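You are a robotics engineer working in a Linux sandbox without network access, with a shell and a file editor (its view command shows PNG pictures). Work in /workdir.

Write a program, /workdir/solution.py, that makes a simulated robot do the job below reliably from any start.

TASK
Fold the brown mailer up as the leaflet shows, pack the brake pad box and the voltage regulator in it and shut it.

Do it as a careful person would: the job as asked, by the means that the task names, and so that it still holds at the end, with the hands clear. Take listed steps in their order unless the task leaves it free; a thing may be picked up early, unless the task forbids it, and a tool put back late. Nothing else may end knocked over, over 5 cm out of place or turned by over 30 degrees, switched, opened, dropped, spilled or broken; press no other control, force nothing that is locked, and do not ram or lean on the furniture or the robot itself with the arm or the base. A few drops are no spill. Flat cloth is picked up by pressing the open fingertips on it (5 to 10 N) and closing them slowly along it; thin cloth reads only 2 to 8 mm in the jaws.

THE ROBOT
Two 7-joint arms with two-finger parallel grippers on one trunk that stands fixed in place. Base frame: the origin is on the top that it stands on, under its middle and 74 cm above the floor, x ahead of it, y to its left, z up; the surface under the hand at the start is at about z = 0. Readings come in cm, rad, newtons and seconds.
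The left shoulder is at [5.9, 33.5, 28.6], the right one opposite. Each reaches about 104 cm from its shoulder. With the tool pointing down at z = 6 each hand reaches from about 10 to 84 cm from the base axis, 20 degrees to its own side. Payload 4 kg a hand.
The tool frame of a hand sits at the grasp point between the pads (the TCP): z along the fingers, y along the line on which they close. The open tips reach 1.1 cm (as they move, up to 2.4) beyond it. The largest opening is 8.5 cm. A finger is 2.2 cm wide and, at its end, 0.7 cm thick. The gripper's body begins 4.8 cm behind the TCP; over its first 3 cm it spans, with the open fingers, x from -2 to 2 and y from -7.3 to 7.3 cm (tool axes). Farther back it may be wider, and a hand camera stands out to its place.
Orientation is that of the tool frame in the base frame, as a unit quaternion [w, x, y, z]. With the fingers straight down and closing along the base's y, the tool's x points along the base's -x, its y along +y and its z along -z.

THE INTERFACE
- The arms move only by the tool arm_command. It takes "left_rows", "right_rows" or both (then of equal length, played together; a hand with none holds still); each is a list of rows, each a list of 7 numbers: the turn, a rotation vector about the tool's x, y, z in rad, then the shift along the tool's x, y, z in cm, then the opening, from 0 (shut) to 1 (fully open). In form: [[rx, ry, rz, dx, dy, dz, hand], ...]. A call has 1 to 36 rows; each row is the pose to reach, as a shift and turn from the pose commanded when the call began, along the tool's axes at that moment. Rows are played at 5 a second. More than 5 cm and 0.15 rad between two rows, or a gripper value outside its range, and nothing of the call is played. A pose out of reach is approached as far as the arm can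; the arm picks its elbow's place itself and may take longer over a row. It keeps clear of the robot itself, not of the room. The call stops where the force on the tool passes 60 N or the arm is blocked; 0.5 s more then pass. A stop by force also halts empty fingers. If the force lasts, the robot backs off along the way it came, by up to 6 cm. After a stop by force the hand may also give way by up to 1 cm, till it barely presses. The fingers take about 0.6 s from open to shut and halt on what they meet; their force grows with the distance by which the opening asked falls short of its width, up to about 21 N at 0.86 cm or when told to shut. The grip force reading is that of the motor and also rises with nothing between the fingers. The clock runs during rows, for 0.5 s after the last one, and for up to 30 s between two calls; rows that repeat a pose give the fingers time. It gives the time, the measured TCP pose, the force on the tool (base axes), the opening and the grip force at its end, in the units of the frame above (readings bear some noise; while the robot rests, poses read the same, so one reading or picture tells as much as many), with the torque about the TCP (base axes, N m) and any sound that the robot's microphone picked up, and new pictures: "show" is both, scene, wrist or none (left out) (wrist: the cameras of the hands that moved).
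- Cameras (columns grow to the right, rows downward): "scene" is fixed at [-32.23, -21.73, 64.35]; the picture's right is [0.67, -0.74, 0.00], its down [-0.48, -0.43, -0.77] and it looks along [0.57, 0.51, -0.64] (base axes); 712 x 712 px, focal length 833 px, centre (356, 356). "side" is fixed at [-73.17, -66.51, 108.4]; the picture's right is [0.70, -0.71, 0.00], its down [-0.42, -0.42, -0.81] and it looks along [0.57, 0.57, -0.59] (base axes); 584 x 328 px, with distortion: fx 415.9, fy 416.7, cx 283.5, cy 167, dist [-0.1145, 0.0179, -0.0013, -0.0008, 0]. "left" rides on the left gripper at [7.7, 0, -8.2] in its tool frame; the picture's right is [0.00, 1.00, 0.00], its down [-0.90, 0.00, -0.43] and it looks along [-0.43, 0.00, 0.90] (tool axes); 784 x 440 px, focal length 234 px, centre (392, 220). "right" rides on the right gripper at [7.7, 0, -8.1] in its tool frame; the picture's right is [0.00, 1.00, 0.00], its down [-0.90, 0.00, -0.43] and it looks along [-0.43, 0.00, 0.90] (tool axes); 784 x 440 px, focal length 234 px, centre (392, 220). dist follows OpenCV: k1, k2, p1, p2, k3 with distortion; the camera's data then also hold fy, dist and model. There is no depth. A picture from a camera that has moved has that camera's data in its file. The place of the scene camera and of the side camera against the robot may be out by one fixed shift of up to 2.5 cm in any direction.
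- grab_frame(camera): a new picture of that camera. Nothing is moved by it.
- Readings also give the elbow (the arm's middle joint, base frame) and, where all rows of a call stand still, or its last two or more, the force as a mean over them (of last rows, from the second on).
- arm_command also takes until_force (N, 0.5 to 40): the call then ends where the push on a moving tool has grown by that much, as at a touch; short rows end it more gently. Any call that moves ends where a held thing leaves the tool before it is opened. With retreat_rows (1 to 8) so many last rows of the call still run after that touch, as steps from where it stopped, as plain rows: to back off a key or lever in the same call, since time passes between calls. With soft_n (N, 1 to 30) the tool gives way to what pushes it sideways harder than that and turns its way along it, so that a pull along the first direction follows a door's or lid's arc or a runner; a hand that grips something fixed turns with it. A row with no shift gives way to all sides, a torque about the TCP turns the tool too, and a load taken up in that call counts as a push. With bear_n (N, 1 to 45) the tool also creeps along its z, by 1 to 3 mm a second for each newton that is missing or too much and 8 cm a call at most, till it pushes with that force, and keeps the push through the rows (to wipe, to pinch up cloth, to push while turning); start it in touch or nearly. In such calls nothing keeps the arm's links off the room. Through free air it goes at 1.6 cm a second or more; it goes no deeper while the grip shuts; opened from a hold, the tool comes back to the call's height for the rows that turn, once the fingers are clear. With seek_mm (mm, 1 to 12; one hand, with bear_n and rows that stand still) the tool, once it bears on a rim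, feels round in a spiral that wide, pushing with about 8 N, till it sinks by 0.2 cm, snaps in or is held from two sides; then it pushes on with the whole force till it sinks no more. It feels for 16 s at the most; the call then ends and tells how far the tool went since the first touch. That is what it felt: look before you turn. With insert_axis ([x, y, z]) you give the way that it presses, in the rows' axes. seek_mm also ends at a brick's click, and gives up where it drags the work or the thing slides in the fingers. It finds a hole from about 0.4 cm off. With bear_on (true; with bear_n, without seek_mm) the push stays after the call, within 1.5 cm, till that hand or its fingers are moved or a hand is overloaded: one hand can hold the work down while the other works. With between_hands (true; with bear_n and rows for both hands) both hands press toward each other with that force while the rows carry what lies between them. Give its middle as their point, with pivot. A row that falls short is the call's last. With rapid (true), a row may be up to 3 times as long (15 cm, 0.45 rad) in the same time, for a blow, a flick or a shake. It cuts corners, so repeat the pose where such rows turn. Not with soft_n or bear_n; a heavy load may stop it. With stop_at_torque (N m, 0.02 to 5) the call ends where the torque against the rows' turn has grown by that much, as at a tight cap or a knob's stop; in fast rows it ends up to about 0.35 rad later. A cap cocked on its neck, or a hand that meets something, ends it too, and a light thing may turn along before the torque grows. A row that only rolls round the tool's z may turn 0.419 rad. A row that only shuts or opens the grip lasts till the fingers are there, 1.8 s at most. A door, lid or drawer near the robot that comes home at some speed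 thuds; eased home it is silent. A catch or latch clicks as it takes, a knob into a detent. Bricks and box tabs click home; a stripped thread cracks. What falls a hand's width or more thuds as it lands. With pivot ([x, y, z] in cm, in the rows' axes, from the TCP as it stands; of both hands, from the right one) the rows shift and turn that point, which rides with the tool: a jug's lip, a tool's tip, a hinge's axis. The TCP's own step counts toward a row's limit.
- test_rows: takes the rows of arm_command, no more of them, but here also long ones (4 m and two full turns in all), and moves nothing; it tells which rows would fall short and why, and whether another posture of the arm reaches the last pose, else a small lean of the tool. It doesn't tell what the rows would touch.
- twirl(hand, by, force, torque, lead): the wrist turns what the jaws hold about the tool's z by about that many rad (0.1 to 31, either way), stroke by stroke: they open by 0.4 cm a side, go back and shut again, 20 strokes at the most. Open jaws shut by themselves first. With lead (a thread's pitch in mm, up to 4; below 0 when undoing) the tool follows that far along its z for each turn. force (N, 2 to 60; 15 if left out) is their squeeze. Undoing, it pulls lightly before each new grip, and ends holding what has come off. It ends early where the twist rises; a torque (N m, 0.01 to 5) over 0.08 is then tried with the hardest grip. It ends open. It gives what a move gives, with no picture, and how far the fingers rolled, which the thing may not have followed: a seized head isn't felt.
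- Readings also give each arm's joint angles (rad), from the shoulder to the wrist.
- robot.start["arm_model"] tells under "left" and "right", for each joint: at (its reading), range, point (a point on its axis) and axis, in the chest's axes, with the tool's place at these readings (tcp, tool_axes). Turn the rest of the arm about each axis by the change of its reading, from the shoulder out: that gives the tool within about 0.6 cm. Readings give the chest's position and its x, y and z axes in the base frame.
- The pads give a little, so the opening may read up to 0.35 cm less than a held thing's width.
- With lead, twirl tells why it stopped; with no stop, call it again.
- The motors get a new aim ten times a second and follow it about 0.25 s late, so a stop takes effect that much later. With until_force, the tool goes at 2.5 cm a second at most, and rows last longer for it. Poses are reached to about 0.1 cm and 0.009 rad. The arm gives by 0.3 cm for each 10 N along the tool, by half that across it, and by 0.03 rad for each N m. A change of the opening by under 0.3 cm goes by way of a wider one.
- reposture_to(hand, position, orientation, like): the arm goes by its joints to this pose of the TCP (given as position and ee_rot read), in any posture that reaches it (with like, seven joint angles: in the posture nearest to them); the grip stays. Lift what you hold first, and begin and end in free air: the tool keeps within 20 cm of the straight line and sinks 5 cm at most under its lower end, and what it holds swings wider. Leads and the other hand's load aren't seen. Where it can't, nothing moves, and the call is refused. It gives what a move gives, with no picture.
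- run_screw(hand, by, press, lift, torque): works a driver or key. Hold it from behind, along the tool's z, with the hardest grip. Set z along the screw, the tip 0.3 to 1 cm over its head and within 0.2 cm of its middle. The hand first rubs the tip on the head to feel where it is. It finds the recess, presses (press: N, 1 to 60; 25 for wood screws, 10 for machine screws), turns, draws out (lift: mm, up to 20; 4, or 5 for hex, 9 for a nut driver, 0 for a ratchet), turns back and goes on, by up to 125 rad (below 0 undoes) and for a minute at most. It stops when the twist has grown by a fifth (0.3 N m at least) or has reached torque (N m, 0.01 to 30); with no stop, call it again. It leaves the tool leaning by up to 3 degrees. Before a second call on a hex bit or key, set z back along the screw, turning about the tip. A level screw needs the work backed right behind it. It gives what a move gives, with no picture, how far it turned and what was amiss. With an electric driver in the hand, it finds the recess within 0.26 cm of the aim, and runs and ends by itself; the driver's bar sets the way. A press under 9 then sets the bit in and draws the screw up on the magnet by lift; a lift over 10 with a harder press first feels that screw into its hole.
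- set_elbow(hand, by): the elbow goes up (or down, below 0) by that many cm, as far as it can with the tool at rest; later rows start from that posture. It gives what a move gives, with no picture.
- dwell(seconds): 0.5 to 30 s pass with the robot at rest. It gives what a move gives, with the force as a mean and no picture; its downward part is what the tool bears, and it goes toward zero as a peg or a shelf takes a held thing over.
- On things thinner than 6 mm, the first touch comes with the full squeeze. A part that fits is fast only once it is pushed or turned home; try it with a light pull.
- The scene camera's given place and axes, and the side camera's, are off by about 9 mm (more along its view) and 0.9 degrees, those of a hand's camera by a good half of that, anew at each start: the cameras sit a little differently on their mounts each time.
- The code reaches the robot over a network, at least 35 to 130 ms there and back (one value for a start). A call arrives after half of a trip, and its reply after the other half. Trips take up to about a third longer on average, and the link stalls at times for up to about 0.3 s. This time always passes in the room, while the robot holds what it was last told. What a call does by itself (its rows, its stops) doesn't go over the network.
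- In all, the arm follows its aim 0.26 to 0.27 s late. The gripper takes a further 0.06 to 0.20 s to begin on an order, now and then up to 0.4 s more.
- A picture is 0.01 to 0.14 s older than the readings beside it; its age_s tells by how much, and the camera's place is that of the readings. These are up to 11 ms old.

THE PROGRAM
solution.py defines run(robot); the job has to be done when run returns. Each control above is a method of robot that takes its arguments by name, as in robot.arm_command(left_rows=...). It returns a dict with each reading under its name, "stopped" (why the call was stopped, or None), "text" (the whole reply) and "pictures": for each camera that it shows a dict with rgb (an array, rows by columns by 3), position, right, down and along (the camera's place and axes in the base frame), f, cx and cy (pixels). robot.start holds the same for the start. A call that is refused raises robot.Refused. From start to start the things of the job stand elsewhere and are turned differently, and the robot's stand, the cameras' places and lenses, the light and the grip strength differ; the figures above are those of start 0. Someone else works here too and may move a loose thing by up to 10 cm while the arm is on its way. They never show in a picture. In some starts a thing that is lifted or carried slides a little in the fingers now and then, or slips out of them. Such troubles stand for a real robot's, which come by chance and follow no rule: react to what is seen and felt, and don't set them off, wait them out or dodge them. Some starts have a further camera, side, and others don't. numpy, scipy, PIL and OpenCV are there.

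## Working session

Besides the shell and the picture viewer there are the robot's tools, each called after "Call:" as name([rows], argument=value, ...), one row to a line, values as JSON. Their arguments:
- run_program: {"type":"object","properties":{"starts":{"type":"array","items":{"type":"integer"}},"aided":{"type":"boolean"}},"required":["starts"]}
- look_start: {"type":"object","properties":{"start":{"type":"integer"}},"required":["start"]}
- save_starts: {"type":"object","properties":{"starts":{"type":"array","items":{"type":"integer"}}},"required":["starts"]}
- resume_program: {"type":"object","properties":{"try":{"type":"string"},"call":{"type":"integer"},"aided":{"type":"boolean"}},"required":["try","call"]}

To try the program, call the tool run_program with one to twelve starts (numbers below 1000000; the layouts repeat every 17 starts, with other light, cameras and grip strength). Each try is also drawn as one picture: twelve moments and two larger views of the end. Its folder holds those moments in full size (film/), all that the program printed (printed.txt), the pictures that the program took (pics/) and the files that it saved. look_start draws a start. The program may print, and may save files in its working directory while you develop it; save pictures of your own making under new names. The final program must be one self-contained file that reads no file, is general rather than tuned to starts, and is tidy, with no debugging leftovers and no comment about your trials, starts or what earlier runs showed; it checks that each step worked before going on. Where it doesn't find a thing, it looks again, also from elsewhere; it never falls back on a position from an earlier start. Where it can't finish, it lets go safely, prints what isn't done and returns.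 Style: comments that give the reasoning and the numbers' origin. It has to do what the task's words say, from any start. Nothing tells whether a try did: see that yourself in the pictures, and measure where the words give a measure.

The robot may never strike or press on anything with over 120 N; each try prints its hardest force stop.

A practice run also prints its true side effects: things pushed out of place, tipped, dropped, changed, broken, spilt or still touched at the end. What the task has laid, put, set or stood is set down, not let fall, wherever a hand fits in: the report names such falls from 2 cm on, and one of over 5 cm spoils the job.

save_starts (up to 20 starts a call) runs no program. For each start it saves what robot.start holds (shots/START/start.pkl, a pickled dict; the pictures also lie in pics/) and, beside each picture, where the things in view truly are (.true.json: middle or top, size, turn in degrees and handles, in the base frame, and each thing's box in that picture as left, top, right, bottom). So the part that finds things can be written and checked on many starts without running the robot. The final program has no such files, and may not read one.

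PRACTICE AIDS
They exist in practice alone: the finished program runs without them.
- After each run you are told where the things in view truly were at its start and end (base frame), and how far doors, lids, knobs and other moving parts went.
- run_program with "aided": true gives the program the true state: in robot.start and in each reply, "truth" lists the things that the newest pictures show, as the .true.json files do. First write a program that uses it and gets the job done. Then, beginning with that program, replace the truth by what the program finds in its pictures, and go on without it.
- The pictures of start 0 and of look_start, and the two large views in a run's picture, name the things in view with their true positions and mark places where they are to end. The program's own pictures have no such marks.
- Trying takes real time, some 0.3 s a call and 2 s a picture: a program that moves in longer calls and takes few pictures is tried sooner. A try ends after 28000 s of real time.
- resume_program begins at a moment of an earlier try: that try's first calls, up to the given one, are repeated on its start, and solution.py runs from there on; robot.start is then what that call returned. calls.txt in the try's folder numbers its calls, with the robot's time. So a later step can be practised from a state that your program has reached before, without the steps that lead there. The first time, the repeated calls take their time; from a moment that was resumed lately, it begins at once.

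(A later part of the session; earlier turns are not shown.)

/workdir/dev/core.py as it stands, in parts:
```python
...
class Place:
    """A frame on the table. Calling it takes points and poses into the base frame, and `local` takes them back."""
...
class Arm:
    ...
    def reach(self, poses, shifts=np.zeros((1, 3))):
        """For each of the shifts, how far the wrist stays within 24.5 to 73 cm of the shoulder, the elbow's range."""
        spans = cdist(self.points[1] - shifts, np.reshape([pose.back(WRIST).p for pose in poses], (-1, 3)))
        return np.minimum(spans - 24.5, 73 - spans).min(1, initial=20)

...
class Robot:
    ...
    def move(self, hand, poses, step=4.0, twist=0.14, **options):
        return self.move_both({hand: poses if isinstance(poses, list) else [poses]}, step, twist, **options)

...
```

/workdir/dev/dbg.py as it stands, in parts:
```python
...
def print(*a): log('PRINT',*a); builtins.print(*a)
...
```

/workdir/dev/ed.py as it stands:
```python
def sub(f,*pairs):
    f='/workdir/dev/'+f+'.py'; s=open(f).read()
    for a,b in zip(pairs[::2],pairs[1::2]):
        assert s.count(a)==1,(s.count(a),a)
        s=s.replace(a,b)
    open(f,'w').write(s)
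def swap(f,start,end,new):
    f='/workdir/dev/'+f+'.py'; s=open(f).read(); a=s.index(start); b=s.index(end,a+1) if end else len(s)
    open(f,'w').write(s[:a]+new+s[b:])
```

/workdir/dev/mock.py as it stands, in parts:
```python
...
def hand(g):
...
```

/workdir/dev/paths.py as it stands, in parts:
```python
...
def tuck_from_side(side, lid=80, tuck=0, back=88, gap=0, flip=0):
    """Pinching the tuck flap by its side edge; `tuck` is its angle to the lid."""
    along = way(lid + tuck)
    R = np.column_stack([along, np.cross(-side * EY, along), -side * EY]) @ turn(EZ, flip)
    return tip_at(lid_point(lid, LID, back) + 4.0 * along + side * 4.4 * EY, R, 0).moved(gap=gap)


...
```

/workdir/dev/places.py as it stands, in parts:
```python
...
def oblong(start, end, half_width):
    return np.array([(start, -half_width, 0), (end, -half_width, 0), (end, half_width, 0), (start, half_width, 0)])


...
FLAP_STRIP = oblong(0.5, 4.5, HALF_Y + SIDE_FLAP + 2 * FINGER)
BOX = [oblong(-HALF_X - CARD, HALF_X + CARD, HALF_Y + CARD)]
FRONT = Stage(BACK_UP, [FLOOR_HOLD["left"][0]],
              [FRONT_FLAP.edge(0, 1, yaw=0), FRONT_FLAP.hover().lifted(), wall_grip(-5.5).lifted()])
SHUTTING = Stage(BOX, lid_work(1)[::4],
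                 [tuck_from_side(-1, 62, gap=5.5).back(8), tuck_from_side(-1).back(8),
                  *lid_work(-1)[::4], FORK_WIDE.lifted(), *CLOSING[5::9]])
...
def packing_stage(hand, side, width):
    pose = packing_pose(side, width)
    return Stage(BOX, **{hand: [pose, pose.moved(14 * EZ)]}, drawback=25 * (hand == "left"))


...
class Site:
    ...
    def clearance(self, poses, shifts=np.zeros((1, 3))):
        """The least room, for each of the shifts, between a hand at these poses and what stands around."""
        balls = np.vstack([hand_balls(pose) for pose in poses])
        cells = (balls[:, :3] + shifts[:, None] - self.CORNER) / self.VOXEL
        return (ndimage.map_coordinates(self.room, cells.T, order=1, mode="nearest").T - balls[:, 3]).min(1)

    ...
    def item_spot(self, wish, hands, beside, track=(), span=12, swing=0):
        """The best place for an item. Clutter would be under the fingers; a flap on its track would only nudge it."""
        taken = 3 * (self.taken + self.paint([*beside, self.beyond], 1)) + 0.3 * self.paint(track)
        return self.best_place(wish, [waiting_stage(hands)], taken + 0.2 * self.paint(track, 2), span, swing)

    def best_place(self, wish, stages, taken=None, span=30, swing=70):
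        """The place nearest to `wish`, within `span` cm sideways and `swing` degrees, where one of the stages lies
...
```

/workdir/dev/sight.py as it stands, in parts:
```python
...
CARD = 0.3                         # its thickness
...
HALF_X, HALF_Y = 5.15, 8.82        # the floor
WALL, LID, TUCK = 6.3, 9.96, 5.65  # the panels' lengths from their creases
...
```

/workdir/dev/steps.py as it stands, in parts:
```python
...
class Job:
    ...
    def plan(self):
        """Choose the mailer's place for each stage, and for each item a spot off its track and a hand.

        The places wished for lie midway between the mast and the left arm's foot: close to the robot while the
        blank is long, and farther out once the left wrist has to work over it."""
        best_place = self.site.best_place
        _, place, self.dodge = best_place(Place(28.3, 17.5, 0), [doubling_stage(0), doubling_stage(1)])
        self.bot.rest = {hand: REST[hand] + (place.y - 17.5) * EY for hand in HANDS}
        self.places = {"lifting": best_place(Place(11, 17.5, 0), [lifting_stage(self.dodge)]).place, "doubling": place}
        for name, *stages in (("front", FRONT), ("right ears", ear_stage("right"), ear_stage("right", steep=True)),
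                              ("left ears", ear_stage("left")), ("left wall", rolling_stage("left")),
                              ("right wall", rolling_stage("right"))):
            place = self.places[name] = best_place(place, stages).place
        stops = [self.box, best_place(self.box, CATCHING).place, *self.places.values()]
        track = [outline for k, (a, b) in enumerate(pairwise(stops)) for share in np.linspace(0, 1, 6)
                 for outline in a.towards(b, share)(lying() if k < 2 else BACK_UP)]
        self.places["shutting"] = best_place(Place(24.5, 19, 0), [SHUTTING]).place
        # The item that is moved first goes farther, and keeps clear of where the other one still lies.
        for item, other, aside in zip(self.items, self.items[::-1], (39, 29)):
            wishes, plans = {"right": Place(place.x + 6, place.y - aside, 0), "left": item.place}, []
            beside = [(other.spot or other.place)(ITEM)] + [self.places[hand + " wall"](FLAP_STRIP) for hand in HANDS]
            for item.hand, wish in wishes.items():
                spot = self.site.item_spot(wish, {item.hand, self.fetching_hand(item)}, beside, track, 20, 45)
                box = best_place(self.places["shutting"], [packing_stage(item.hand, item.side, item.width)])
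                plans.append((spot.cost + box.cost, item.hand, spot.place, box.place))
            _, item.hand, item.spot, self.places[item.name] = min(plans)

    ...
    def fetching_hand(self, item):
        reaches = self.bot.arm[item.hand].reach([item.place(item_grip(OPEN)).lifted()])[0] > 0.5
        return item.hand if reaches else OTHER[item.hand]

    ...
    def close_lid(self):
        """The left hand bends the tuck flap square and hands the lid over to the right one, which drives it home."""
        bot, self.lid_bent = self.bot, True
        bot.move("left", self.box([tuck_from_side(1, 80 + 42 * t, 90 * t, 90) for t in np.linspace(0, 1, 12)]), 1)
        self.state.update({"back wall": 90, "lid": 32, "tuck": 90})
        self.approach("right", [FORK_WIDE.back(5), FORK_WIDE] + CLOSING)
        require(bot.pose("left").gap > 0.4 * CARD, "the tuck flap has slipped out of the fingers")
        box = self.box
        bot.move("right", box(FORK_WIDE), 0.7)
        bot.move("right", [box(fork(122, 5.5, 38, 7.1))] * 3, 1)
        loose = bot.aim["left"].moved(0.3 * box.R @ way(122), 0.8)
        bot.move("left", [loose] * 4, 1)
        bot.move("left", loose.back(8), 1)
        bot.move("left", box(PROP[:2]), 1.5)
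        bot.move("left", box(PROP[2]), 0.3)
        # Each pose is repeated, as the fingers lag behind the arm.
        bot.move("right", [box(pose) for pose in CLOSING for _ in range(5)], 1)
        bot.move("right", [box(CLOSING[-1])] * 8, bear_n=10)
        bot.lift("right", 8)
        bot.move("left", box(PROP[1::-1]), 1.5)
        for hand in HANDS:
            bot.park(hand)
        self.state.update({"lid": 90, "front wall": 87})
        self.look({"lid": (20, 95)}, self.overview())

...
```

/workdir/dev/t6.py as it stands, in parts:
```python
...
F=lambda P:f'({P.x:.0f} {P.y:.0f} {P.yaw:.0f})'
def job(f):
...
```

```bash
cd /workdir/dev; for d in ../runs/*_start*; do s=${d##*start}; if [ $((s%17)) = 2 ] && [ -f $d/log.txt ]; then echo "$(basename $d) $(tail -1 $d/printed.txt | cut -c1-60)| $(grep -h SURVEY $d/log.txt | tail -1 | cut -c1-400)"; ls $d/survey*.pkl 2>/dev/null | head -1; fi; done | tail -24; grep -n "def packing_pose" -A10 paths.py
```

```text
060_start53 Not done: fold in the right front ear; fold in the right bac|   SURVEY 0.86 (16.3 53.8 5) [0.09, 0.0, -0.08] stands (43.9 43.5 -1) (33.2 -21.0 0) places (20.0 36.5 50) (32.3 35.5 5) (36.3 29.5 5) (33.3 32.5 -10) (31.3 32.5 0) (30.5 27.0 -10) (30.5 29.0 -10) 1 (30.4 28.8 278)>(31.3 4.5 5)r (29.5 72.9 155)>(39.5 70.9 155)l
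../runs/060_start53/survey0024.pkl
061_start19 The mailer is folded, packed and shut.|   SURVEY 0.91 (16.2 53.8 5) [0.05, 0.02, -0.16] stands (43.8 43.3 -1) (33.0 -20.8 0) places (21.0 39.5 55) (32.3 34.5 5) (35.3 30.5 5) (32.3 34.5 -10) (35.3 30.5 10) (33.3 31.5 -10) (29.5 28.0 -15) (30.5 36.0 -15) 1 (30.1 31.1 279)>(51.3 10.5 0)r (29.6 73.1 155)>(40.6 71.1 155)l
../runs/061_start19/survey0023.pkl
061_start2 The mailer is folded, packed and shut.|   SURVEY 0.91 (16.3 53.7 5) [0.1, -0.11, 0.11] stands (43.8 42.1 -1) (33.2 -21.8 0) places (20.0 36.5 50) (32.3 34.5 5) (35.3 31.5 5) (33.3 34.5 -10) (31.3 34.5 0) (33.3 32.5 -10) (30.5 27.0 -10) 1 (30.5 28.5 278)>(50.3 9.5 0)r (29.6 72.9 155)>(41.6 70.9 155)l
../runs/061_start2/survey0023.pkl
061_start36 The mailer is folded, packed and shut.|   SURVEY 0.92 (16.3 53.8 5) [0.05, 0.05, -0.16] stands (43.6 42.1 -1) (33.0 -20.8 0) places (20.0 38.5 60) (33.3 35.5 0) (36.3 29.5 0) (32.3 35.5 -10) (34.3 33.5 10) (33.3 32.5 -10) (29.5 28.0 -15) (30.5 36.0 -15) 1 (30.0 31.1 278)>(50.3 10.5 0)r (29.5 72.9 155)>(41.5 70.9 155)l
../runs/061_start36/survey0024.pkl
061_start53 The mailer is folded, packed and shut.|   SURVEY 0.86 (16.3 53.8 5) [0.09, 0.01, -0.06] stands (43.9 43.5 -1) (33.2 -21.2 0) places (20.0 36.5 50) (32.3 35.5 5) (36.3 29.5 5) (33.3 34.5 -10) (31.3 34.5 0) (33.3 32.5 -10) (30.5 27.0 -10) (30.5 29.0 -10) 1 (30.4 28.8 278)>(51.3 9.5 0)r (29.5 72.9 155)>(40.5 70.9 155)l
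../runs/061_start53/survey0024.pkl
062_start70 The mailer is folded, packed and shut.|   SURVEY 0.96 (16.2 53.9 5) [0.04, 0.08, -0.23] stands (43.9 43.5 -1) (33.0 -21.0 0) places (21.0 39.5 55) (33.3 35.5 0) (36.3 29.5 0) (30.3 34.5 0) (33.3 32.5 -10) (29.5 28.0 -15) (30.5 36.0 -15) 1 (30.0 31.1 278)>(49.3 10.5 0)r (29.8 72.9 155)>(40.8 70.9 155)l
../runs/062_start70/survey0026.pkl
062_start87 Not done: set the brake pad box aside; set the voltage regul|   SURVEY 0.86 (16.3 53.8 5) [0.07, 0.05, 0.0] stands (43.8 43.5 -1) (33.2 -20.8 0) places (20.0 36.5 50) (32.3 35.5 5) (36.3 29.5 5) (30.3 35.5 0) (33.3 32.5 -10) (28.5 29.0 -15) 1 (30.4 28.9 278)>(51.3 10.5 0)r (29.6 73.1 155)>(40.6 71.1 155)l
../runs/062_start87/survey0026.pkl
063_start104 The mailer is folded, packed and shut.|   SURVEY 0.99 (16.3 53.7 5) [0.08, -0.09, 0.2] stands (43.4 43.7 -1) (32.8 -22.2 0) places (20.0 38.5 60) (32.3 35.5 5) (35.3 31.5 5) (32.3 33.5 -5) (33.3 32.5 -10) (30.5 27.0 -10) (34.5 35.0 -10) 1 (30.2 31.1 279)>(50.3 8.5 0)r (29.6 72.9 156)>(39.6 70.9 156)l
../runs/063_start104/survey0026.pkl
063_start87 Not done: roll over the left side wall; roll over the right |   SURVEY 0.97 (16.3 53.8 5) [0.06, 0.03, 0.04] stands (43.4 43.9 -2) (32.6 -22.0 0) places (20.0 36.5 50) (32.3 35.5 5) (35.3 30.5 5) (32.3 34.5 -5) (33.3 33.5 -10) (30.5 27.0 -10) (32.5 27.0 -10) (32.5 21.0 -10) 1 (30.2 28.9 278)>(50.3 9.5 0)r (29.6 73.1 155)>(31.3 3.5 5)r
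../runs/063_start87/survey0026.pkl
064_start87 Not done: pack the brake pad box; pack the voltage regulator|   SURVEY 0.97 (16.3 53.8 5) [0.05, 0.05, 0.01] stands (43.4 43.9 -2) (32.6 -22.0 0) places (20.0 36.5 50) (32.3 35.5 5) (35.3 30.5 5) (32.3 34.5 -5) (33.3 33.5 -10) (30.5 27.0 -10) (32.5 27.0 -10) (32.5 21.0 -10) 1 (30.2 28.9 278)>(50.3 9.5 0)r (29.6 73.1 155)>(31.3 3.5 5)r
../runs/064_start87/survey0026.pkl
065_start121 Not done: pack the voltage regulator; shut the lid|   SURVEY 0.99 (16.3 53.7 5) [0.08, -0.08, 0.18] stands (43.4 43.7 -1) (32.8 -22.2 0) places (20.0 39.5 60) (32.3 34.5 5) (35.3 31.5 5) (32.3 33.5 -5) (33.3 33.5 -10) (31.5 26.0 -10) (31.5 36.0 -10) (32.5 13.0 -10) 1 (30.2 31.2 279)>(32.3 3.5 0)r (29.6 72.9 155)>(50.3 9.5 0)r
../runs/065_start121/survey0026.pkl
065_start87 The mailer is folded, packed and shut.|   SURVEY 0.98 (16.3 53.9 5) [0.07, 0.05, 0.01] stands (43.4 43.9 -2) (32.6 -22.0 0) places (20.0 36.5 50) (32.3 35.5 5) (35.3 30.5 5) (32.3 34.5 -5) (33.3 33.5 -10) (30.5 27.0 -10) (32.5 27.0 -10) (32.5 21.0 -10) 1 (30.4 28.9 278)>(50.3 9.5 0)r (29.6 73.2 155)>(31.3 3.5 5)r
../runs/065_start87/survey0026.pkl
162:def packing_pose(side, width):
163-    """Sets an item on one half of the floor. The gripper is nearly as wide as the mailer, so it leans to the middle.
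164-    The items lie just a leaning finger apart, as the lid's wings come down 6.5 cm from the middle."""
165-    grip, tilt = item_grip(0), turn(side * EX, 21)
166-    inner_edge = vec(0.3, 0.7 if side > 0 else -1.3, CARD + 0.05)
167-    return Pose(inner_edge + tilt @ (grip.p + side * width / 2 * EY), tilt @ grip.R, 0)
168-
169-
170-def lid_point(lid, u, back=88):
171-    """The point `u` up the lid; the angles are those to the table."""
172-    return vec(HALF_X, 0, MID) + WALL * way(back) + u * way(lid)
```

View /workdir/shots/2/pics/000_scene.png

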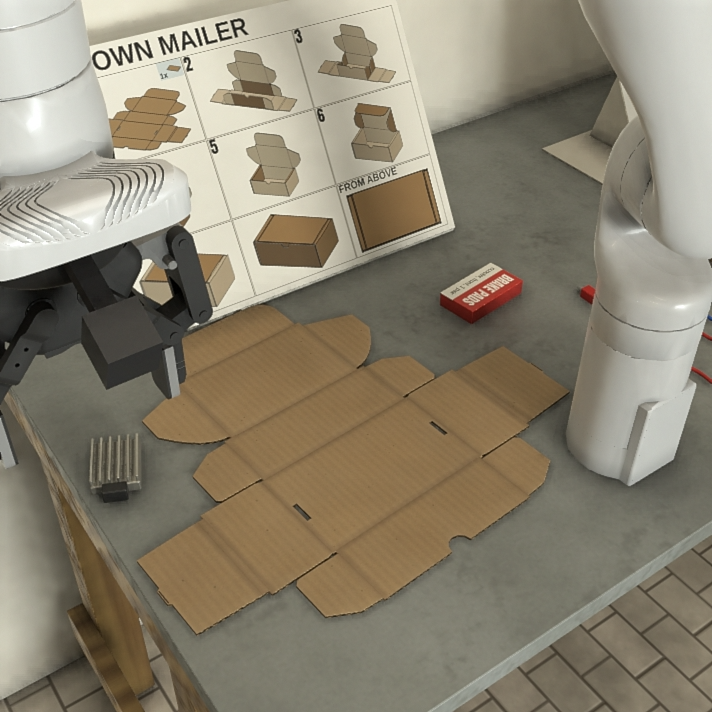

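```bash
cd /workdir/dev; mkdir -p bak65; cp core.py sight.py paths.py places.py steps.py bak65/; head -12 vt.py; cat > t24.py <<'E'
src=open('/workdir/dev/t6.py').read().split("if __name__")[0]
exec(src)
import builtins
for f in sorted(sum([glob.glob(f'/workdir/runs/{r}/survey*.pkl') for r in sys.argv[1:]],[])):
    s,J=job(f)
    out=[]
    for it in J.items:
        for h in ('right','left'):
            b=J.site.best_place(J.places['shutting'],[packing_stage(h,it.side,it.width)])
            out.append(f'{h[0]}{F(b.place)}{b.cost:.0f}')
    print(s,F(J.stands[0]),F(J.places['shutting']),*out,'spots',*J.costs,*[F(i.spot)+i.hand[0] for i in J.items])
    if J.places['shutting'].y==19:
        print('    ',*[f"{x}: L{J.bot.arm['left'].reach(Place(x,19,0)(SHUTTING.left))[0]:.1f} R{J.bot.arm['right'].reach(Place(x,19,0)(SHUTTING.right))[0]:.1f} c{J.site.clearance(Place(x,19,0)(SHUTTING.left))[0]:.1f}/{J.site.clearance(Place(x,19,0)(SHUTTING.right))[0]:.1f}" for x in (24,24.5,25,25.5,26,27)])
E
time python3 t24.py '065_*' 063_start104 061_start19 061_start53
```

```text
import os,sys,time,pickle,glob; os.chdir('/tmp')
for f in ('core','sight','paths','places','steps'): exec(compile(open(f'/workdir/dev/{f}.py').read(),f+'.py','exec'))
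sys.path.insert(0,'/workdir/dev')
from dv import montage
def rd(f):
    d=pickle.load(open(f if f[0]=='/' else glob.glob('/workdir/runs/'+f+'*.pkl')[0],'rb')); V=[]
    for s in d['views']:
        c=Camera(1,1); vars(c).update(s['cam']); p=dict(s['picture'],rgb=cv2.imdecode(s['picture']['rgb'],1)); V.append(View(p,c,s['balls'])); V[-1].rgb=p['rgb']
    return d,V
def overlay(v,state=None,zoom=1):
    im=v.rgb*(0.55+0.45*v.open[...,None])*1.2; im=cv2.resize(np.clip(im,0,255).astype(np.uint8),None,fx=zoom,fy=zoom,interpolation=cv2.INTER_CUBIC)
    if state:
19 (43 43 0) (30 27 -10) r(30 27 -10)16 l(30 27 -10)41 r(32 21 -10)22 l(30 27 -10)41 spots 35 40 71 31 (50 10 0)r (42 71 160)l
53 (43 43 -3) (30 27 -10) r(32 27 -10)18 l(30 29 -10)43 r(32 21 -10)22 l(30 29 -10)43 spots 36 40 72 30 (50 10 0)r (41 71 155)l
104 (43 43 -2) (30 27 -10) r(32 27 -10)18 l(30 29 -10)43 r(32 21 -10)23 l(30 29 -10)43 spots 35 40 68 32 (50 10 0)r (41 71 155)l
100 (38 15 -2) (24 19 0) r(24 19 0)-0 l(24 19 0)25 r(24 19 0)-0 l(30 18 0)47 spots -0 27 14 434 (34 -22 0)r (34 -12 0)r
     24: L7.3 R3.0 c-0.5/1.5 24.5: L7.5 R3.5 c-0.1/1.2 25: L7.8 R3.9 c0.4/0.7 25.5: L8.0 R4.4 c0.9/0.3 26: L8.3 R4.9 c1.4/-0.2 27: L8.8 R5.7 c2.4/-1.0
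101 (39 23 3) (24 19 0) r(24 19 0)0 l(24 19 0)25 r(24 19 0)0 l(30 18 0)47 spots 0 28 14 537 (34 -22 0)r (34 -12 0)r
     24: L7.3 R3.0 c-0.5/2.4 24.5: L7.5 R3.5 c-0.1/2.0 25: L7.8 R4.0 c0.4/1.6 25.5: L8.0 R4.4 c0.9/1.2 26: L8.3 R4.9 c1.4/0.7 27: L8.8 R5.7 c2.4/-0.2
103 (43 22 0) (24 19 0) r(24 19 0)0 l(24 19 0)25 r(24 19 0)0 l(30 18 0)47 spots 0 25 14 244 (34 -22 0)r (34 -12 0)r
     24: L7.3 R3.0 c-0.5/2.4 24.5: L7.5 R3.5 c-0.1/2.0 25: L7.8 R3.9 c0.4/1.5 25.5: L8.0 R4.4 c0.9/1.1 26: L8.3 R4.9 c1.4/0.7 27: L8.8 R5.7 c2.4/-0.2
106 (42 14 6) (24 19 0) r(24 19 0)-0 l(24 19 0)25 r(24 19 0)-0 l(30 16 0)47 spots 4 25 14 38 (34 -22 0)r (34 -12 0)r
     24: L7.9 R3.0 c-0.5/2.6 24.5: L8.1 R3.5 c-0.1/2.1 25: L8.3 R3.9 c0.4/1.7 25.5: L8.6 R4.4 c0.9/1.3 26: L8.9 R4.9 c1.4/0.8 27: L9.4 R5.7 c2.4/-0.1
107 (41 18 4) (24 19 0) r(24 19 0)-0 l(24 19 0)25 r(24 19 0)-0 l(30 18 0)47 spots -0 27 14 502 (34 -22 0)r (34 -12 0)r
     24: L7.3 R3.0 c-0.5/2.0 24.5: L7.6 R3.5 c-0.1/1.6 25: L7.8 R4.0 c0.4/1.2 25.5: L8.1 R4.4 c0.9/0.8 26: L8.3 R4.9 c1.4/0.4 27: L8.9 R5.7 c2.4/-0.5
108 (41 19 1) (24 19 0) r(24 19 0)0 l(24 19 0)25 r(24 19 0)0 l(30 18 0)47 spots 2 27 14 334 (34 -22 0)r (34 -12 0)r
     24: L7.4 R3.0 c-0.5/1.7 24.5: L7.6 R3.5 c-0.1/1.3 25: L7.9 R3.9 c0.4/0.8 25.5: L8.1 R4.4 c0.9/0.4 26: L8.4 R4.9 c1.4/-0.1 27: L8.9 R5.7 c2.4/-0.9
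109 (41 24 1) (24 19 0) r(24 19 0)-0 l(24 19 0)25 r(24 19 0)-0 l(30 19 0)47 spots 0 27 14 322 (34 -22 0)r (34 -12 0)r
     24: L7.4 R3.0 c-0.5/2.5 24.5: L7.7 R3.5 c-0.1/2.1 25: L7.9 R4.0 c0.4/1.6 25.5: L8.2 R4.4 c0.9/1.2 26: L8.4 R4.9 c1.4/0.7 27: L9.0 R5.7 c2.4/-0.2
114 (40 13 4) (24 19 0) r(24 19 0)-0 l(24 19 0)25 r(24 19 0)-0 l(30 17 0)47 spots 1 25 14 504 (34 -22 0)r (34 -12 0)r
     24: L7.2 R3.1 c-0.5/2.2 24.5: L7.5 R3.5 c-0.1/1.8 25: L7.7 R4.0 c0.4/1.4 25.5: L8.0 R4.4 c0.9/0.9 26: L8.2 R4.9 c1.4/0.5 27: L8.7 R5.7 c2.4/-0.3
121 (44 44 -1) (30 27 -10) r(30 29 -10)18 l(30 29 -10)43 r(32 21 -10)23 l(30 29 -10)43 spots 35 40 47 31 (51 10 0)r (31 4 10)r
83 (39 15 -2) (24 19 0) r(24 19 0)0 l(24 19 0)25 r(24 19 0)0 l(30 18 0)47 spots -0 27 14 346 (34 -22 0)r (34 -12 0)r
     24: L7.3 R3.0 c-0.5/2.2 24.5: L7.5 R3.5 c-0.1/1.8 25: L7.8 R3.9 c0.4/1.4 25.5: L8.0 R4.4 c0.9/1.0 26: L8.3 R4.9 c1.4/0.6 27: L8.8 R5.7 c2.4/-0.3
87 (43 44 -5) (30 28 -15) r(30 28 -15)6 l(30 28 -15)31 r(32 19 -15)25 l(30 28 -15)31 spots 34 40 69 30 (50 10 0)r (41 71 155)l
99 (41 19 4) (24 19 0) r(24 19 0)-0 l(24 19 0)25 r(24 19 0)-0 l(30 19 0)47 spots -0 29 14 497 (34 -22 0)r (34 -12 0)r
     24: L7.5 R3.0 c-0.5/2.9 24.5: L7.8 R3.5 c-0.1/2.5 25: L8.0 R3.9 c0.4/2.1 25.5: L8.3 R4.4 c0.9/1.7 26: L8.5 R4.9 c1.4/1.3 27: L9.1 R5.7 c2.4/0.4
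real	3m6.143s
user	3m3.680s
sys	0m1.073s
```

```bash
cd /workdir/dev; cat > /tmp/e.py <<'E'
from ed import *
sub('places','''BOX = [oblong(-HALF_X - CARD, HALF_X + CARD, HALF_Y + CARD)]
''','''BOX = [oblong(-HALF_X - CARD, HALF_X + CARD, HALF_Y + CARD)]
UNDER_LID = oblong(-HALF_X, HALF_X + LID, HALF_Y)
''')
sub('steps','''                spot = self.site.item_spot(wish, {item.hand, self.fetching_hand(item)}, beside, track, 20, 45)
                box = best_place(self.places["shutting"], [packing_stage(item.hand, item.side, item.width)])
                plans.append((spot.cost + box.cost, item.hand, spot.place, box.place))
''','''                hands = {item.hand, self.fetching_hand(item)}
                box = best_place(self.places["shutting"], [packing_stage(item.hand, item.side, item.width)])
                spot = self.site.item_spot(wish, hands, beside + [box.place(UNDER_LID)], track, 20, 45)
                # Each hand that has to carry the item counts as 25 cm of detour.
                plans.append((spot.cost + box.cost + 25 * len(hands), item.hand, spot.place, box.place))
''','Place(24.5, 19, 0)','Place(25, 19, 0)',
'''        bot.move("left", self.box([tuck_from_side(1, 80 + 42 * t, 90 * t, 90) for t in np.linspace(0, 1, 12)]), 1)
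''','''        # The flap runs ahead of the lid, which keeps the hand's camera farther from the foot of its arm.
        bend = [tuck_from_side(1, 80 + 42 * t, min(90, 104 * t), 90) for t in np.linspace(0, 1, 12)]
        bot.move("left", self.box(bend), 1)
''')
E
PYTHONPATH=. python3 /tmp/e.py; grep -n "^LID\b\|^HALF_X\|LID =\|LID," core.py sight.py paths.py | head -5
(python3 t6.py '065_*' > /tmp/a.txt &  python3 t6.py 064_start68 064_start71 064_start86 064_start94 064_start96 064_start81 063_start76 063_start77 063_start104 061_start2 064_start87 > /tmp/b.txt; wait); cat /tmp/a.txt /tmp/b.txt | cut -c1-330
```

```text
sight.py:9:HALF_X, HALF_Y = 5.15, 8.82        # the floor
sight.py:10:WALL, LID, TUCK = 6.3, 9.96, 5.65  # the panels' lengths from their creases
paths.py:66:TUCK_FLAP = Flap("tuck", vec(HALF_X + WALL + LID, 0, MID), EX, TUCK, -EY, gap=5, slope=84, push=9)
paths.py:179:    return tip_at(lid_point(lid, LID, back) + 4.0 * along + side * 4.4 * EY, R, 0).moved(gap=gap)
100 (10 16 8) (6 17 8) 0 | (11 18 0) (28 18 0) (25 19 0) 0 (24 -5 -17)r(34 -22 0)r (21 40 -83)l(34 -12 0)r -0 27 14 434
101 (8 16 14) (8 16 14) 0 | (11 18 0) (28 18 0) (25 19 0) 0 (27 -2 12)r(34 -22 0)r (22 37 -36)l(34 -12 0)r -0 28 14 665
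103 (14 13 11) (10 13 11) 0 | (11 18 0) (28 18 0) (25 19 0) 0 (29 -4 -26)r(34 -22 0)r (32 39 150)l(34 -12 0)r 0 25 14 244
106 (10 17 -2) (10 17 -2) 0 | (11 18 0) (28 18 0) (25 19 0) 0 (33 -4 -15)r(34 -22 0)r (19 45 132)l(34 -12 0)r 4 25 14 38
107 (6 18 3) (6 18 3) 0 | (11 18 0) (28 18 0) (25 19 0) 0 (22 -6 5)r(34 -22 0)r (23 37 -102)l(34 -12 0)r -0 27 14 629
108 (13 16 4) (9 16 4) 0 | (11 18 0) (28 18 0) (25 19 0) 0 (31 -2 -40)r(34 -22 0)r (19 42 27)l(34 -12 0)r 2 27 14 334
109 (9 15 -1) (9 15 -1) 0 | (11 18 0) (28 18 0) (25 19 0) 0 (27 -3 -22)r(34 -22 0)r (27 44 151)l(34 -12 0)r 0 27 14 322
114 (12 17 -23) (12 17 -23) 0 | (11 18 0) (28 18 0) (25 19 0) 0 (29 -4 29)r(34 -22 0)r (34 36 81)l(34 -12 0)r 1 25 14 543
121 (16 54 5) (11 52 5) 1 | (20 36 50) (32 36 5) (36 32 5) (33 34 -5) (33 34 -10) (30 27 -10) (30 29 -10) 1 (30 29 98)r(51 10 0)r (29 73 155)l(41 71 155)l 35 40 47 31
83 (10 16 8) (7 17 13) 0 | (11 18 0) (28 18 0) (25 19 0) 0 (24 -5 -17)r(34 -22 0)r (21 40 -83)l(34 -12 0)r 0 27 14 346
87 (16 54 5) (10 53 5) 1 | (20 36 50) (32 36 5) (34 30 10) (32 34 -5) (33 34 -10) (30 28 -15) 1 (30 29 98)r(50 10 0)r (29 73 155)l(41 71 155)l 34 40 69 30
99 (6 16 -8) (6 16 -8) 0 | (11 18 0) (28 18 0) (25 19 0) 0 (30 0 14)r(34 -22 0)r (21 41 147)l(34 -12 0)r -0 29 14 497
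2 (16 54 5) (11 52 5) 1 | (20 36 50) (32 34 5) (34 30 10) (32 34 -5) (33 34 -10) (30 27 -10) (30 29 -10) 1 (30 29 98)r(50 8 0)r (29 73 155)l(41 71 155)l 33 40 35 31
104 (16 54 5) (10 53 5) 1 | (20 36 55) (32 36 5) (34 30 10) (32 34 -5) (33 34 -10) (29 29 -15) 1 (30 29 98)r(50 10 0)r (29 73 155)l(41 71 155)l 35 40 68 32
76 (10 17 26) (10 17 26) 0 | (11 18 0) (28 18 0) (25 19 0) 0 (32 -1 85)r(34 -22 0)r (31 38 -52)l(34 -12 0)r 0 24 14 661
77 (13 15 -0) (8 14 -0) 0 | (11 18 0) (28 18 0) (25 19 0) 0 (31 -4 -25)r(34 -22 0)r (25 40 -47)l(34 -12 0)r -0 25 14 255
68 (8 16 15) (8 16 15) 0 | (11 18 0) (28 18 0) (30 22 0) (25 19 0) 0 (32 4 8)r(36 -16 0)r (26 47 -15)l(40 -8 0)r -0 32 21 94
71 (14 16 -19) (14 16 -19) 0 | (11 18 0) (28 18 0) (25 19 0) 0 (20 -4 72)r(34 -22 0)r (41 39 47)l(34 -12 0)r 0 30 14 21
81 (9 18 10) (9 18 10) 0 | (11 18 0) (28 18 0) (25 19 0) 0 (34 -3 -90)r(34 -22 0)r (27 36 -18)l(34 -12 0)r -0 24 14 147
86 (14 13 11) (10 13 11) 0 | (11 18 0) (28 18 0) (25 19 0) 0 (29 -4 -26)r(34 -22 0)r (32 39 150)l(34 -12 0)r 0 25 14 290
87 (16 54 5) (10 53 5) 1 | (20 36 50) (32 36 5) (34 30 10) (32 34 -5) (33 34 -10) (30 28 -15) 1 (30 29 98)r(50 10 0)r (29 73 155)l(41 71 155)l 34 40 69 30
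94 (13 15 -0) (8 15 -0) 0 | (11 18 0) (28 18 0) (25 19 0) 0 (31 -4 -25)r(34 -22 0)r (25 40 -47)l(34 -12 0)r 0 25 14 280
96 (14 16 25) (11 16 25) 0 | (11 18 0) (28 18 0) (25 19 0) 0 (34 -12 97)r(34 -22 0)r (26 38 170)l(34 -12 0)r 0 17 14 710
```

```bash
cd /workdir/dev; grep -h SURVEY ../runs/065_start114/log.txt | cut -c1-400; awk '/^STEP.*set the voltage/{p=1} /^STEP.*fold up the back/{p=0} p' ../runs/065_start114/log.txt | cut -c1-330 | head -60; grep -h "^END" ../runs/065_*/log.txt | cut -c1-150
```

```text
  SURVEY 0.99 (11.4 16.9 -23) [-0.07, 0.15, -0.0] stands (39.9 12.4 4) (32.4 -52.6 0) places (11.0 17.5 0) (28.3 17.5 0) (24.5 19.0 0) 0 (28.6 -4.0 209)>(34.3 -21.5 0)r (33.9 35.8 82)>(34.3 -11.5 0)r
STEP 36 set the voltage regulator aside 124.3 354
  37 park:365 R [32.9 -10.1 32 ] w8.50   | 
  39 travel:406 R [30 -35 34] w8.50   | 
  41 travel:406 L [33.9 46.2 30.9] err[0.18 11.44 19.12] rot0.93 w8.50  left hand out of reach, approached as far as the arm can: row 2 (row 2: joint 6, 7 at its end (1 is at the shoulder); short by 1.7 cm and 0.14 rad) | 
PRINT Trying to set the voltage regulator aside: the left arm does not reach its pose
  42 park:365 L [34 48.1 32 ] w8.50   | 
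  43 park:365 R [33 -9.9 32 ] w8.50   | 
  45 travel:406 R [22 -0.1 20 ] w8.50   | 
  46 views_from:1203 R [22 -0.2 20 ] w8.50   | 
  48 park:365 R [33.1 -10.1 32 ] w8.50   | 
  50 travel:406 L [29.8 33.8 20.1] w8.50   | 
  51 views_from:1203 L [29.9 33.8 20 ] w8.50   | 
  53 park:365 L [34.1 47.9 31.9] w8.50   | 
  54 LOOK q[0.99] 11.5 16.9 -23  ERR -0.03 0.17 -0.11 
  54 LOOK q[0.99] 11.5 16.9 -23  ERR -0.03 0.17 -0.11 
  56 travel:406 R [30 -35 34] w8.50   | 
  58 travel:406 L [33.7 34.8 11.7] w8.50   | 
  59 ITEM 34.0 35.6 81 ERR [0.64 0.3 ] 0.0
  60 pick:1358 L [33.8 34.6 9.8] w6.22   | 
  61 pick:1359 L [33.8 34.6 4.8] w6.22   | 
  62 BELOW True 0.57 [0. 0.] true [0.64 0.3 ]
  63 pick:1363 L [33.9 34.6 2.7] w6.22   | 
  64 pick:1367 L [33.9 34.6 2.8] w4.39   | 
  65 carry:1390 L [35.2 -11.6 4 ] w4.39   |  volta [ 33.6 -11.6   2.1] -179.0
  66 set_down:1395 L [35.3 -11.5 2.8] err[-0.01 -0.03 0.9 ] w4.39 touch  |  volta [ 33.6 -11.5   0.9] -180.0
  67 let_go:1524 L [36.8 -11.5 5.5] w6.44   | 
  68 park:365 L [33.9 48.1 32 ] w6.44   | 
  69 park:365 R [32.9 -9.9 32 ] w8.50   | 
END 499 2909 F=85 B=91 L=91 T=88 lFe=90 rFe=90 lBe=90 rBe=90 lO=90 lT=94 lI=86 rO=90 rT=93 rI=86 lW=94 rW=101 x=24 y=19 yaw=0
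END 493 2666 F=87 B=91 L=91 T=88 lFe=89 rFe=90 lBe=90 rBe=90 lO=90 lT=94 lI=86 rO=90 rT=93 rI=86 lW=95 rW=95 x=24 y=19 yaw=2
END 509 2679 F=84 B=91 L=91 T=88 lFe=89 rFe=90 lBe=90 rBe=90 lO=90 lT=93 lI=86 rO=90 rT=93 rI=86 lW=101 rW=101 x=25 y=19 yaw=0
END 535 2909 F=85 B=91 L=91 T=88 lFe=90 rFe=90 lBe=90 rBe=90 lO=90 lT=94 lI=86 rO=90 rT=94 rI=86 lW=101 rW=94 x=24 y=19 yaw=1
END 488 2616 F=85 B=91 L=91 T=88 lFe=90 rFe=90 lBe=90 rBe=90 lO=90 lT=94 lI=86 rO=90 rT=92 rI=87 lW=101 rW=101 x=25 y=19 yaw=1
END 522 2790 F=85 B=91 L=91 T=88 lFe=90 rFe=90 lBe=90 rBe=90 lO=90 lT=94 lI=86 rO=90 rT=93 rI=86 lW=101 rW=101 x=24 y=19 yaw=0
END 533 2843 F=85 B=91 L=91 T=88 lFe=90 rFe=90 lBe=90 rBe=90 lO=90 lT=94 lI=85 rO=90 rT=94 rI=86 lW=101 rW=101 x=25 y=19 yaw=0
END 501 2837 F=85 B=91 L=91 T=88 lFe=89 rFe=90 lBe=90 rBe=90 lO=90 lT=94 lI=86 rO=90 rT=93 rI=86 lW=101 rW=101 x=24 y=19 yaw=-0
END 563 2953 F=91 B=91 L=-2 T=-2 lFe=90 rFe=90 lBe=90 rBe=90 lO=90 lT=92 lI=87 rO=90 rT=91 rI=88 lW=-0 rW=1 x=17 y=31 yaw=-30
END 569 2927 F=85 B=91 L=91 T=88 lFe=90 rFe=90 lBe=90 rBe=90 lO=90 lT=94 lI=86 rO=90 rT=94 rI=86 lW=101 rW=101 x=24 y=19 yaw=0
END 639 3296 F=84 B=91 L=91 T=88 lFe=90 rFe=89 lBe=90 rBe=90 lO=90 lT=92 lI=87 rO=90 rT=91 rI=88 lW=94 rW=101 x=30 y=27 yaw=-11
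END 572 3395 F=89 B=91 L=1 T=26 lFe=89 rFe=89 lBe=90 rBe=89 lO=90 lT=93 lI=87 rO=90 rT=93 rI=86 lW=103 rW=103 x=23 y=20 yaw=-2
```

```bash
cd /workdir/dev; cat B; cat core.py sight.py paths.py places.py steps.py > /tmp/final.py; wc /tmp/final.py; awk 'length>120{print FILENAME": "FNR}' /tmp/final.py; python3 -m pyflakes /tmp/final.py 2>&1 | head; python3 - <<'E'
import ast,re,collections
s=open('/tmp/final.py').read(); t=ast.parse(s)
used=collections.Counter()
for n in ast.walk(t):
    if isinstance(n,ast.Name) and isinstance(n.ctx,ast.Load): used[n.id]+=1
    if isinstance(n,ast.Attribute) and isinstance(n.ctx,ast.Load): used[n.attr]+=1
for n in ast.walk(t):
    if isinstance(n,(ast.FunctionDef,ast.ClassDef)) and not used[n.name] and not n.name.startswith('__'): print('unused def',n.name)
    if isinstance(n,ast.Name) and isinstance(n.ctx,ast.Store) and not used[n.id] and n.id!='_': print('unused name',n.id,n.lineno)
    if isinstance(n,ast.alias) and not used[(n.asname or n.name)]: print('unused import',n.name)
E
grep -n -i "#.*\(trial\|earlier\|start \|starts\|layout\|run \|tried\|debug\)" /tmp/final.py; grep -n "open(\|pickle\|truth\|print(" /tmp/final.py; ./B x2.py; timeout 200 python3 mock.py 065_start99 | grep -v 'catch_edge\|lift_edge\|table\|front_wall\|IK 0\.' | cut -c1-200 | tail -25
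```

```text
#!/usr/bin/env python3
# B [o] [from=RUN:CALL] [upto=text] : build ../solution.py with the development hooks
import sys,glob,base64,py_compile
d='/workdir/dev/'; s=''.join(open(d+f+'.py').read() for f in ('core','sight','paths','places','steps','dbg'))
for a in sys.argv[1:]:
    if a=='o': s+='OVERRIDE=True\n'
    elif a.startswith('upto='): s+=f'UPTO={a[5:]!r}\n'
    elif a.startswith('from='):
        r,c=a[5:].split(':'); s+=f"FROM={base64.b64encode(__import__('zlib').compress(open(f'/workdir/runs/{r}/step{int(c):04d}.pkl','rb').read()))!r}\n"
    else: s+=open(d+a).read()
open('/workdir/solution.py','w').write(s); py_compile.compile('/workdir/solution.py',doraise=True)
  1959  13356 104483 /tmp/final.py
python3.13: No module named pyflakes
unused def run
1832:    def reopen(self):
1895:                self.reopen()
1949:                print(f"Trying to {name}: {trouble}")
1959:    print("Not done: " + "; ".join(step[0] for step in steps) if steps else "The mailer is folded, packed and shut.")
-- shut the lid
504 close_lid:719<shut:761 | left robot 1.76 camera/base[23. 26. 15.]
511 close_lid:727<shut:761 | left robot 1.66 camera/base[21. 26. 13.]
512 close_lid:728<shut:761 | left robot 1.95 camera/base[21. 27. 13.]
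514 close_lid:730<shut:761 | hands 1.24 link/link
515 close_lid:732<shut:761 | hands 1.28 link/link; right robot 1.93 forearm/mast[23. 19.  9.]
522 park:365<close_lid:737<shut:761 | right IK -0.08 [ 1.3  0.1  0.7  1.7  3.1 -1.3  0.4][ 33. -10.  32.]
523 park:365<travel:403<views_from:61 | right IK -0.67 [ 1.2  0.1  0.5  1.7  3.1 -1.3  0.4][ 33. -10.  32.]
-- again (51, 42)
572 close_lid:719<shut:761 | left robot 1.76 camera/base[23. 26. 15.]
579 close_lid:727<shut:761 | left robot 1.66 camera/base[21. 26. 13.]
580 close_lid:728<shut:761 | left robot 1.95 camera/base[21. 27. 13.]
582 close_lid:730<shut:761 | hands 1.24 link/link
583 close_lid:732<shut:761 | hands 1.28 link/link; right robot 1.93 forearm/mast[23. 19.  9.]
590 park:365<close_lid:737<shut:761 | right IK -0.08 [ 1.3  0.1  0.7  1.7  3.1 -1.3  0.4][ 33. -10.  32.]
591 park:365<travel:403<views_from:61 | right IK -0.67 [ 1.2  0.1  0.5  1.7  3.1 -1.3  0.4][ 33. -10.  32.]
-- again (5, 44)
640 close_lid:719<shut:761 | left robot 1.76 camera/base[23. 26. 15.]
647 close_lid:727<shut:761 | left robot 1.66 camera/base[21. 26. 13.]
648 close_lid:728<shut:761 | left robot 1.95 camera/base[21. 27. 13.]
650 close_lid:730<shut:761 | hands 1.24 link/link
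651 close_lid:732<shut:761 | hands 1.28 link/link; right robot 1.93 forearm/mast[23. 19.  9.]
658 park:365<close_lid:737<shut:761 | right IK -0.08 [ 1.3  0.1  0.7  1.7  3.1 -1.3  0.4][ 33. -10.  32.]
659 park:365<travel:403<views_from:61 | right IK -0.67 [ 1.2  0.1  0.5  1.7  3.1 -1.3  0.4][ 33. -10.  32.]
calls 676 time 1871
```

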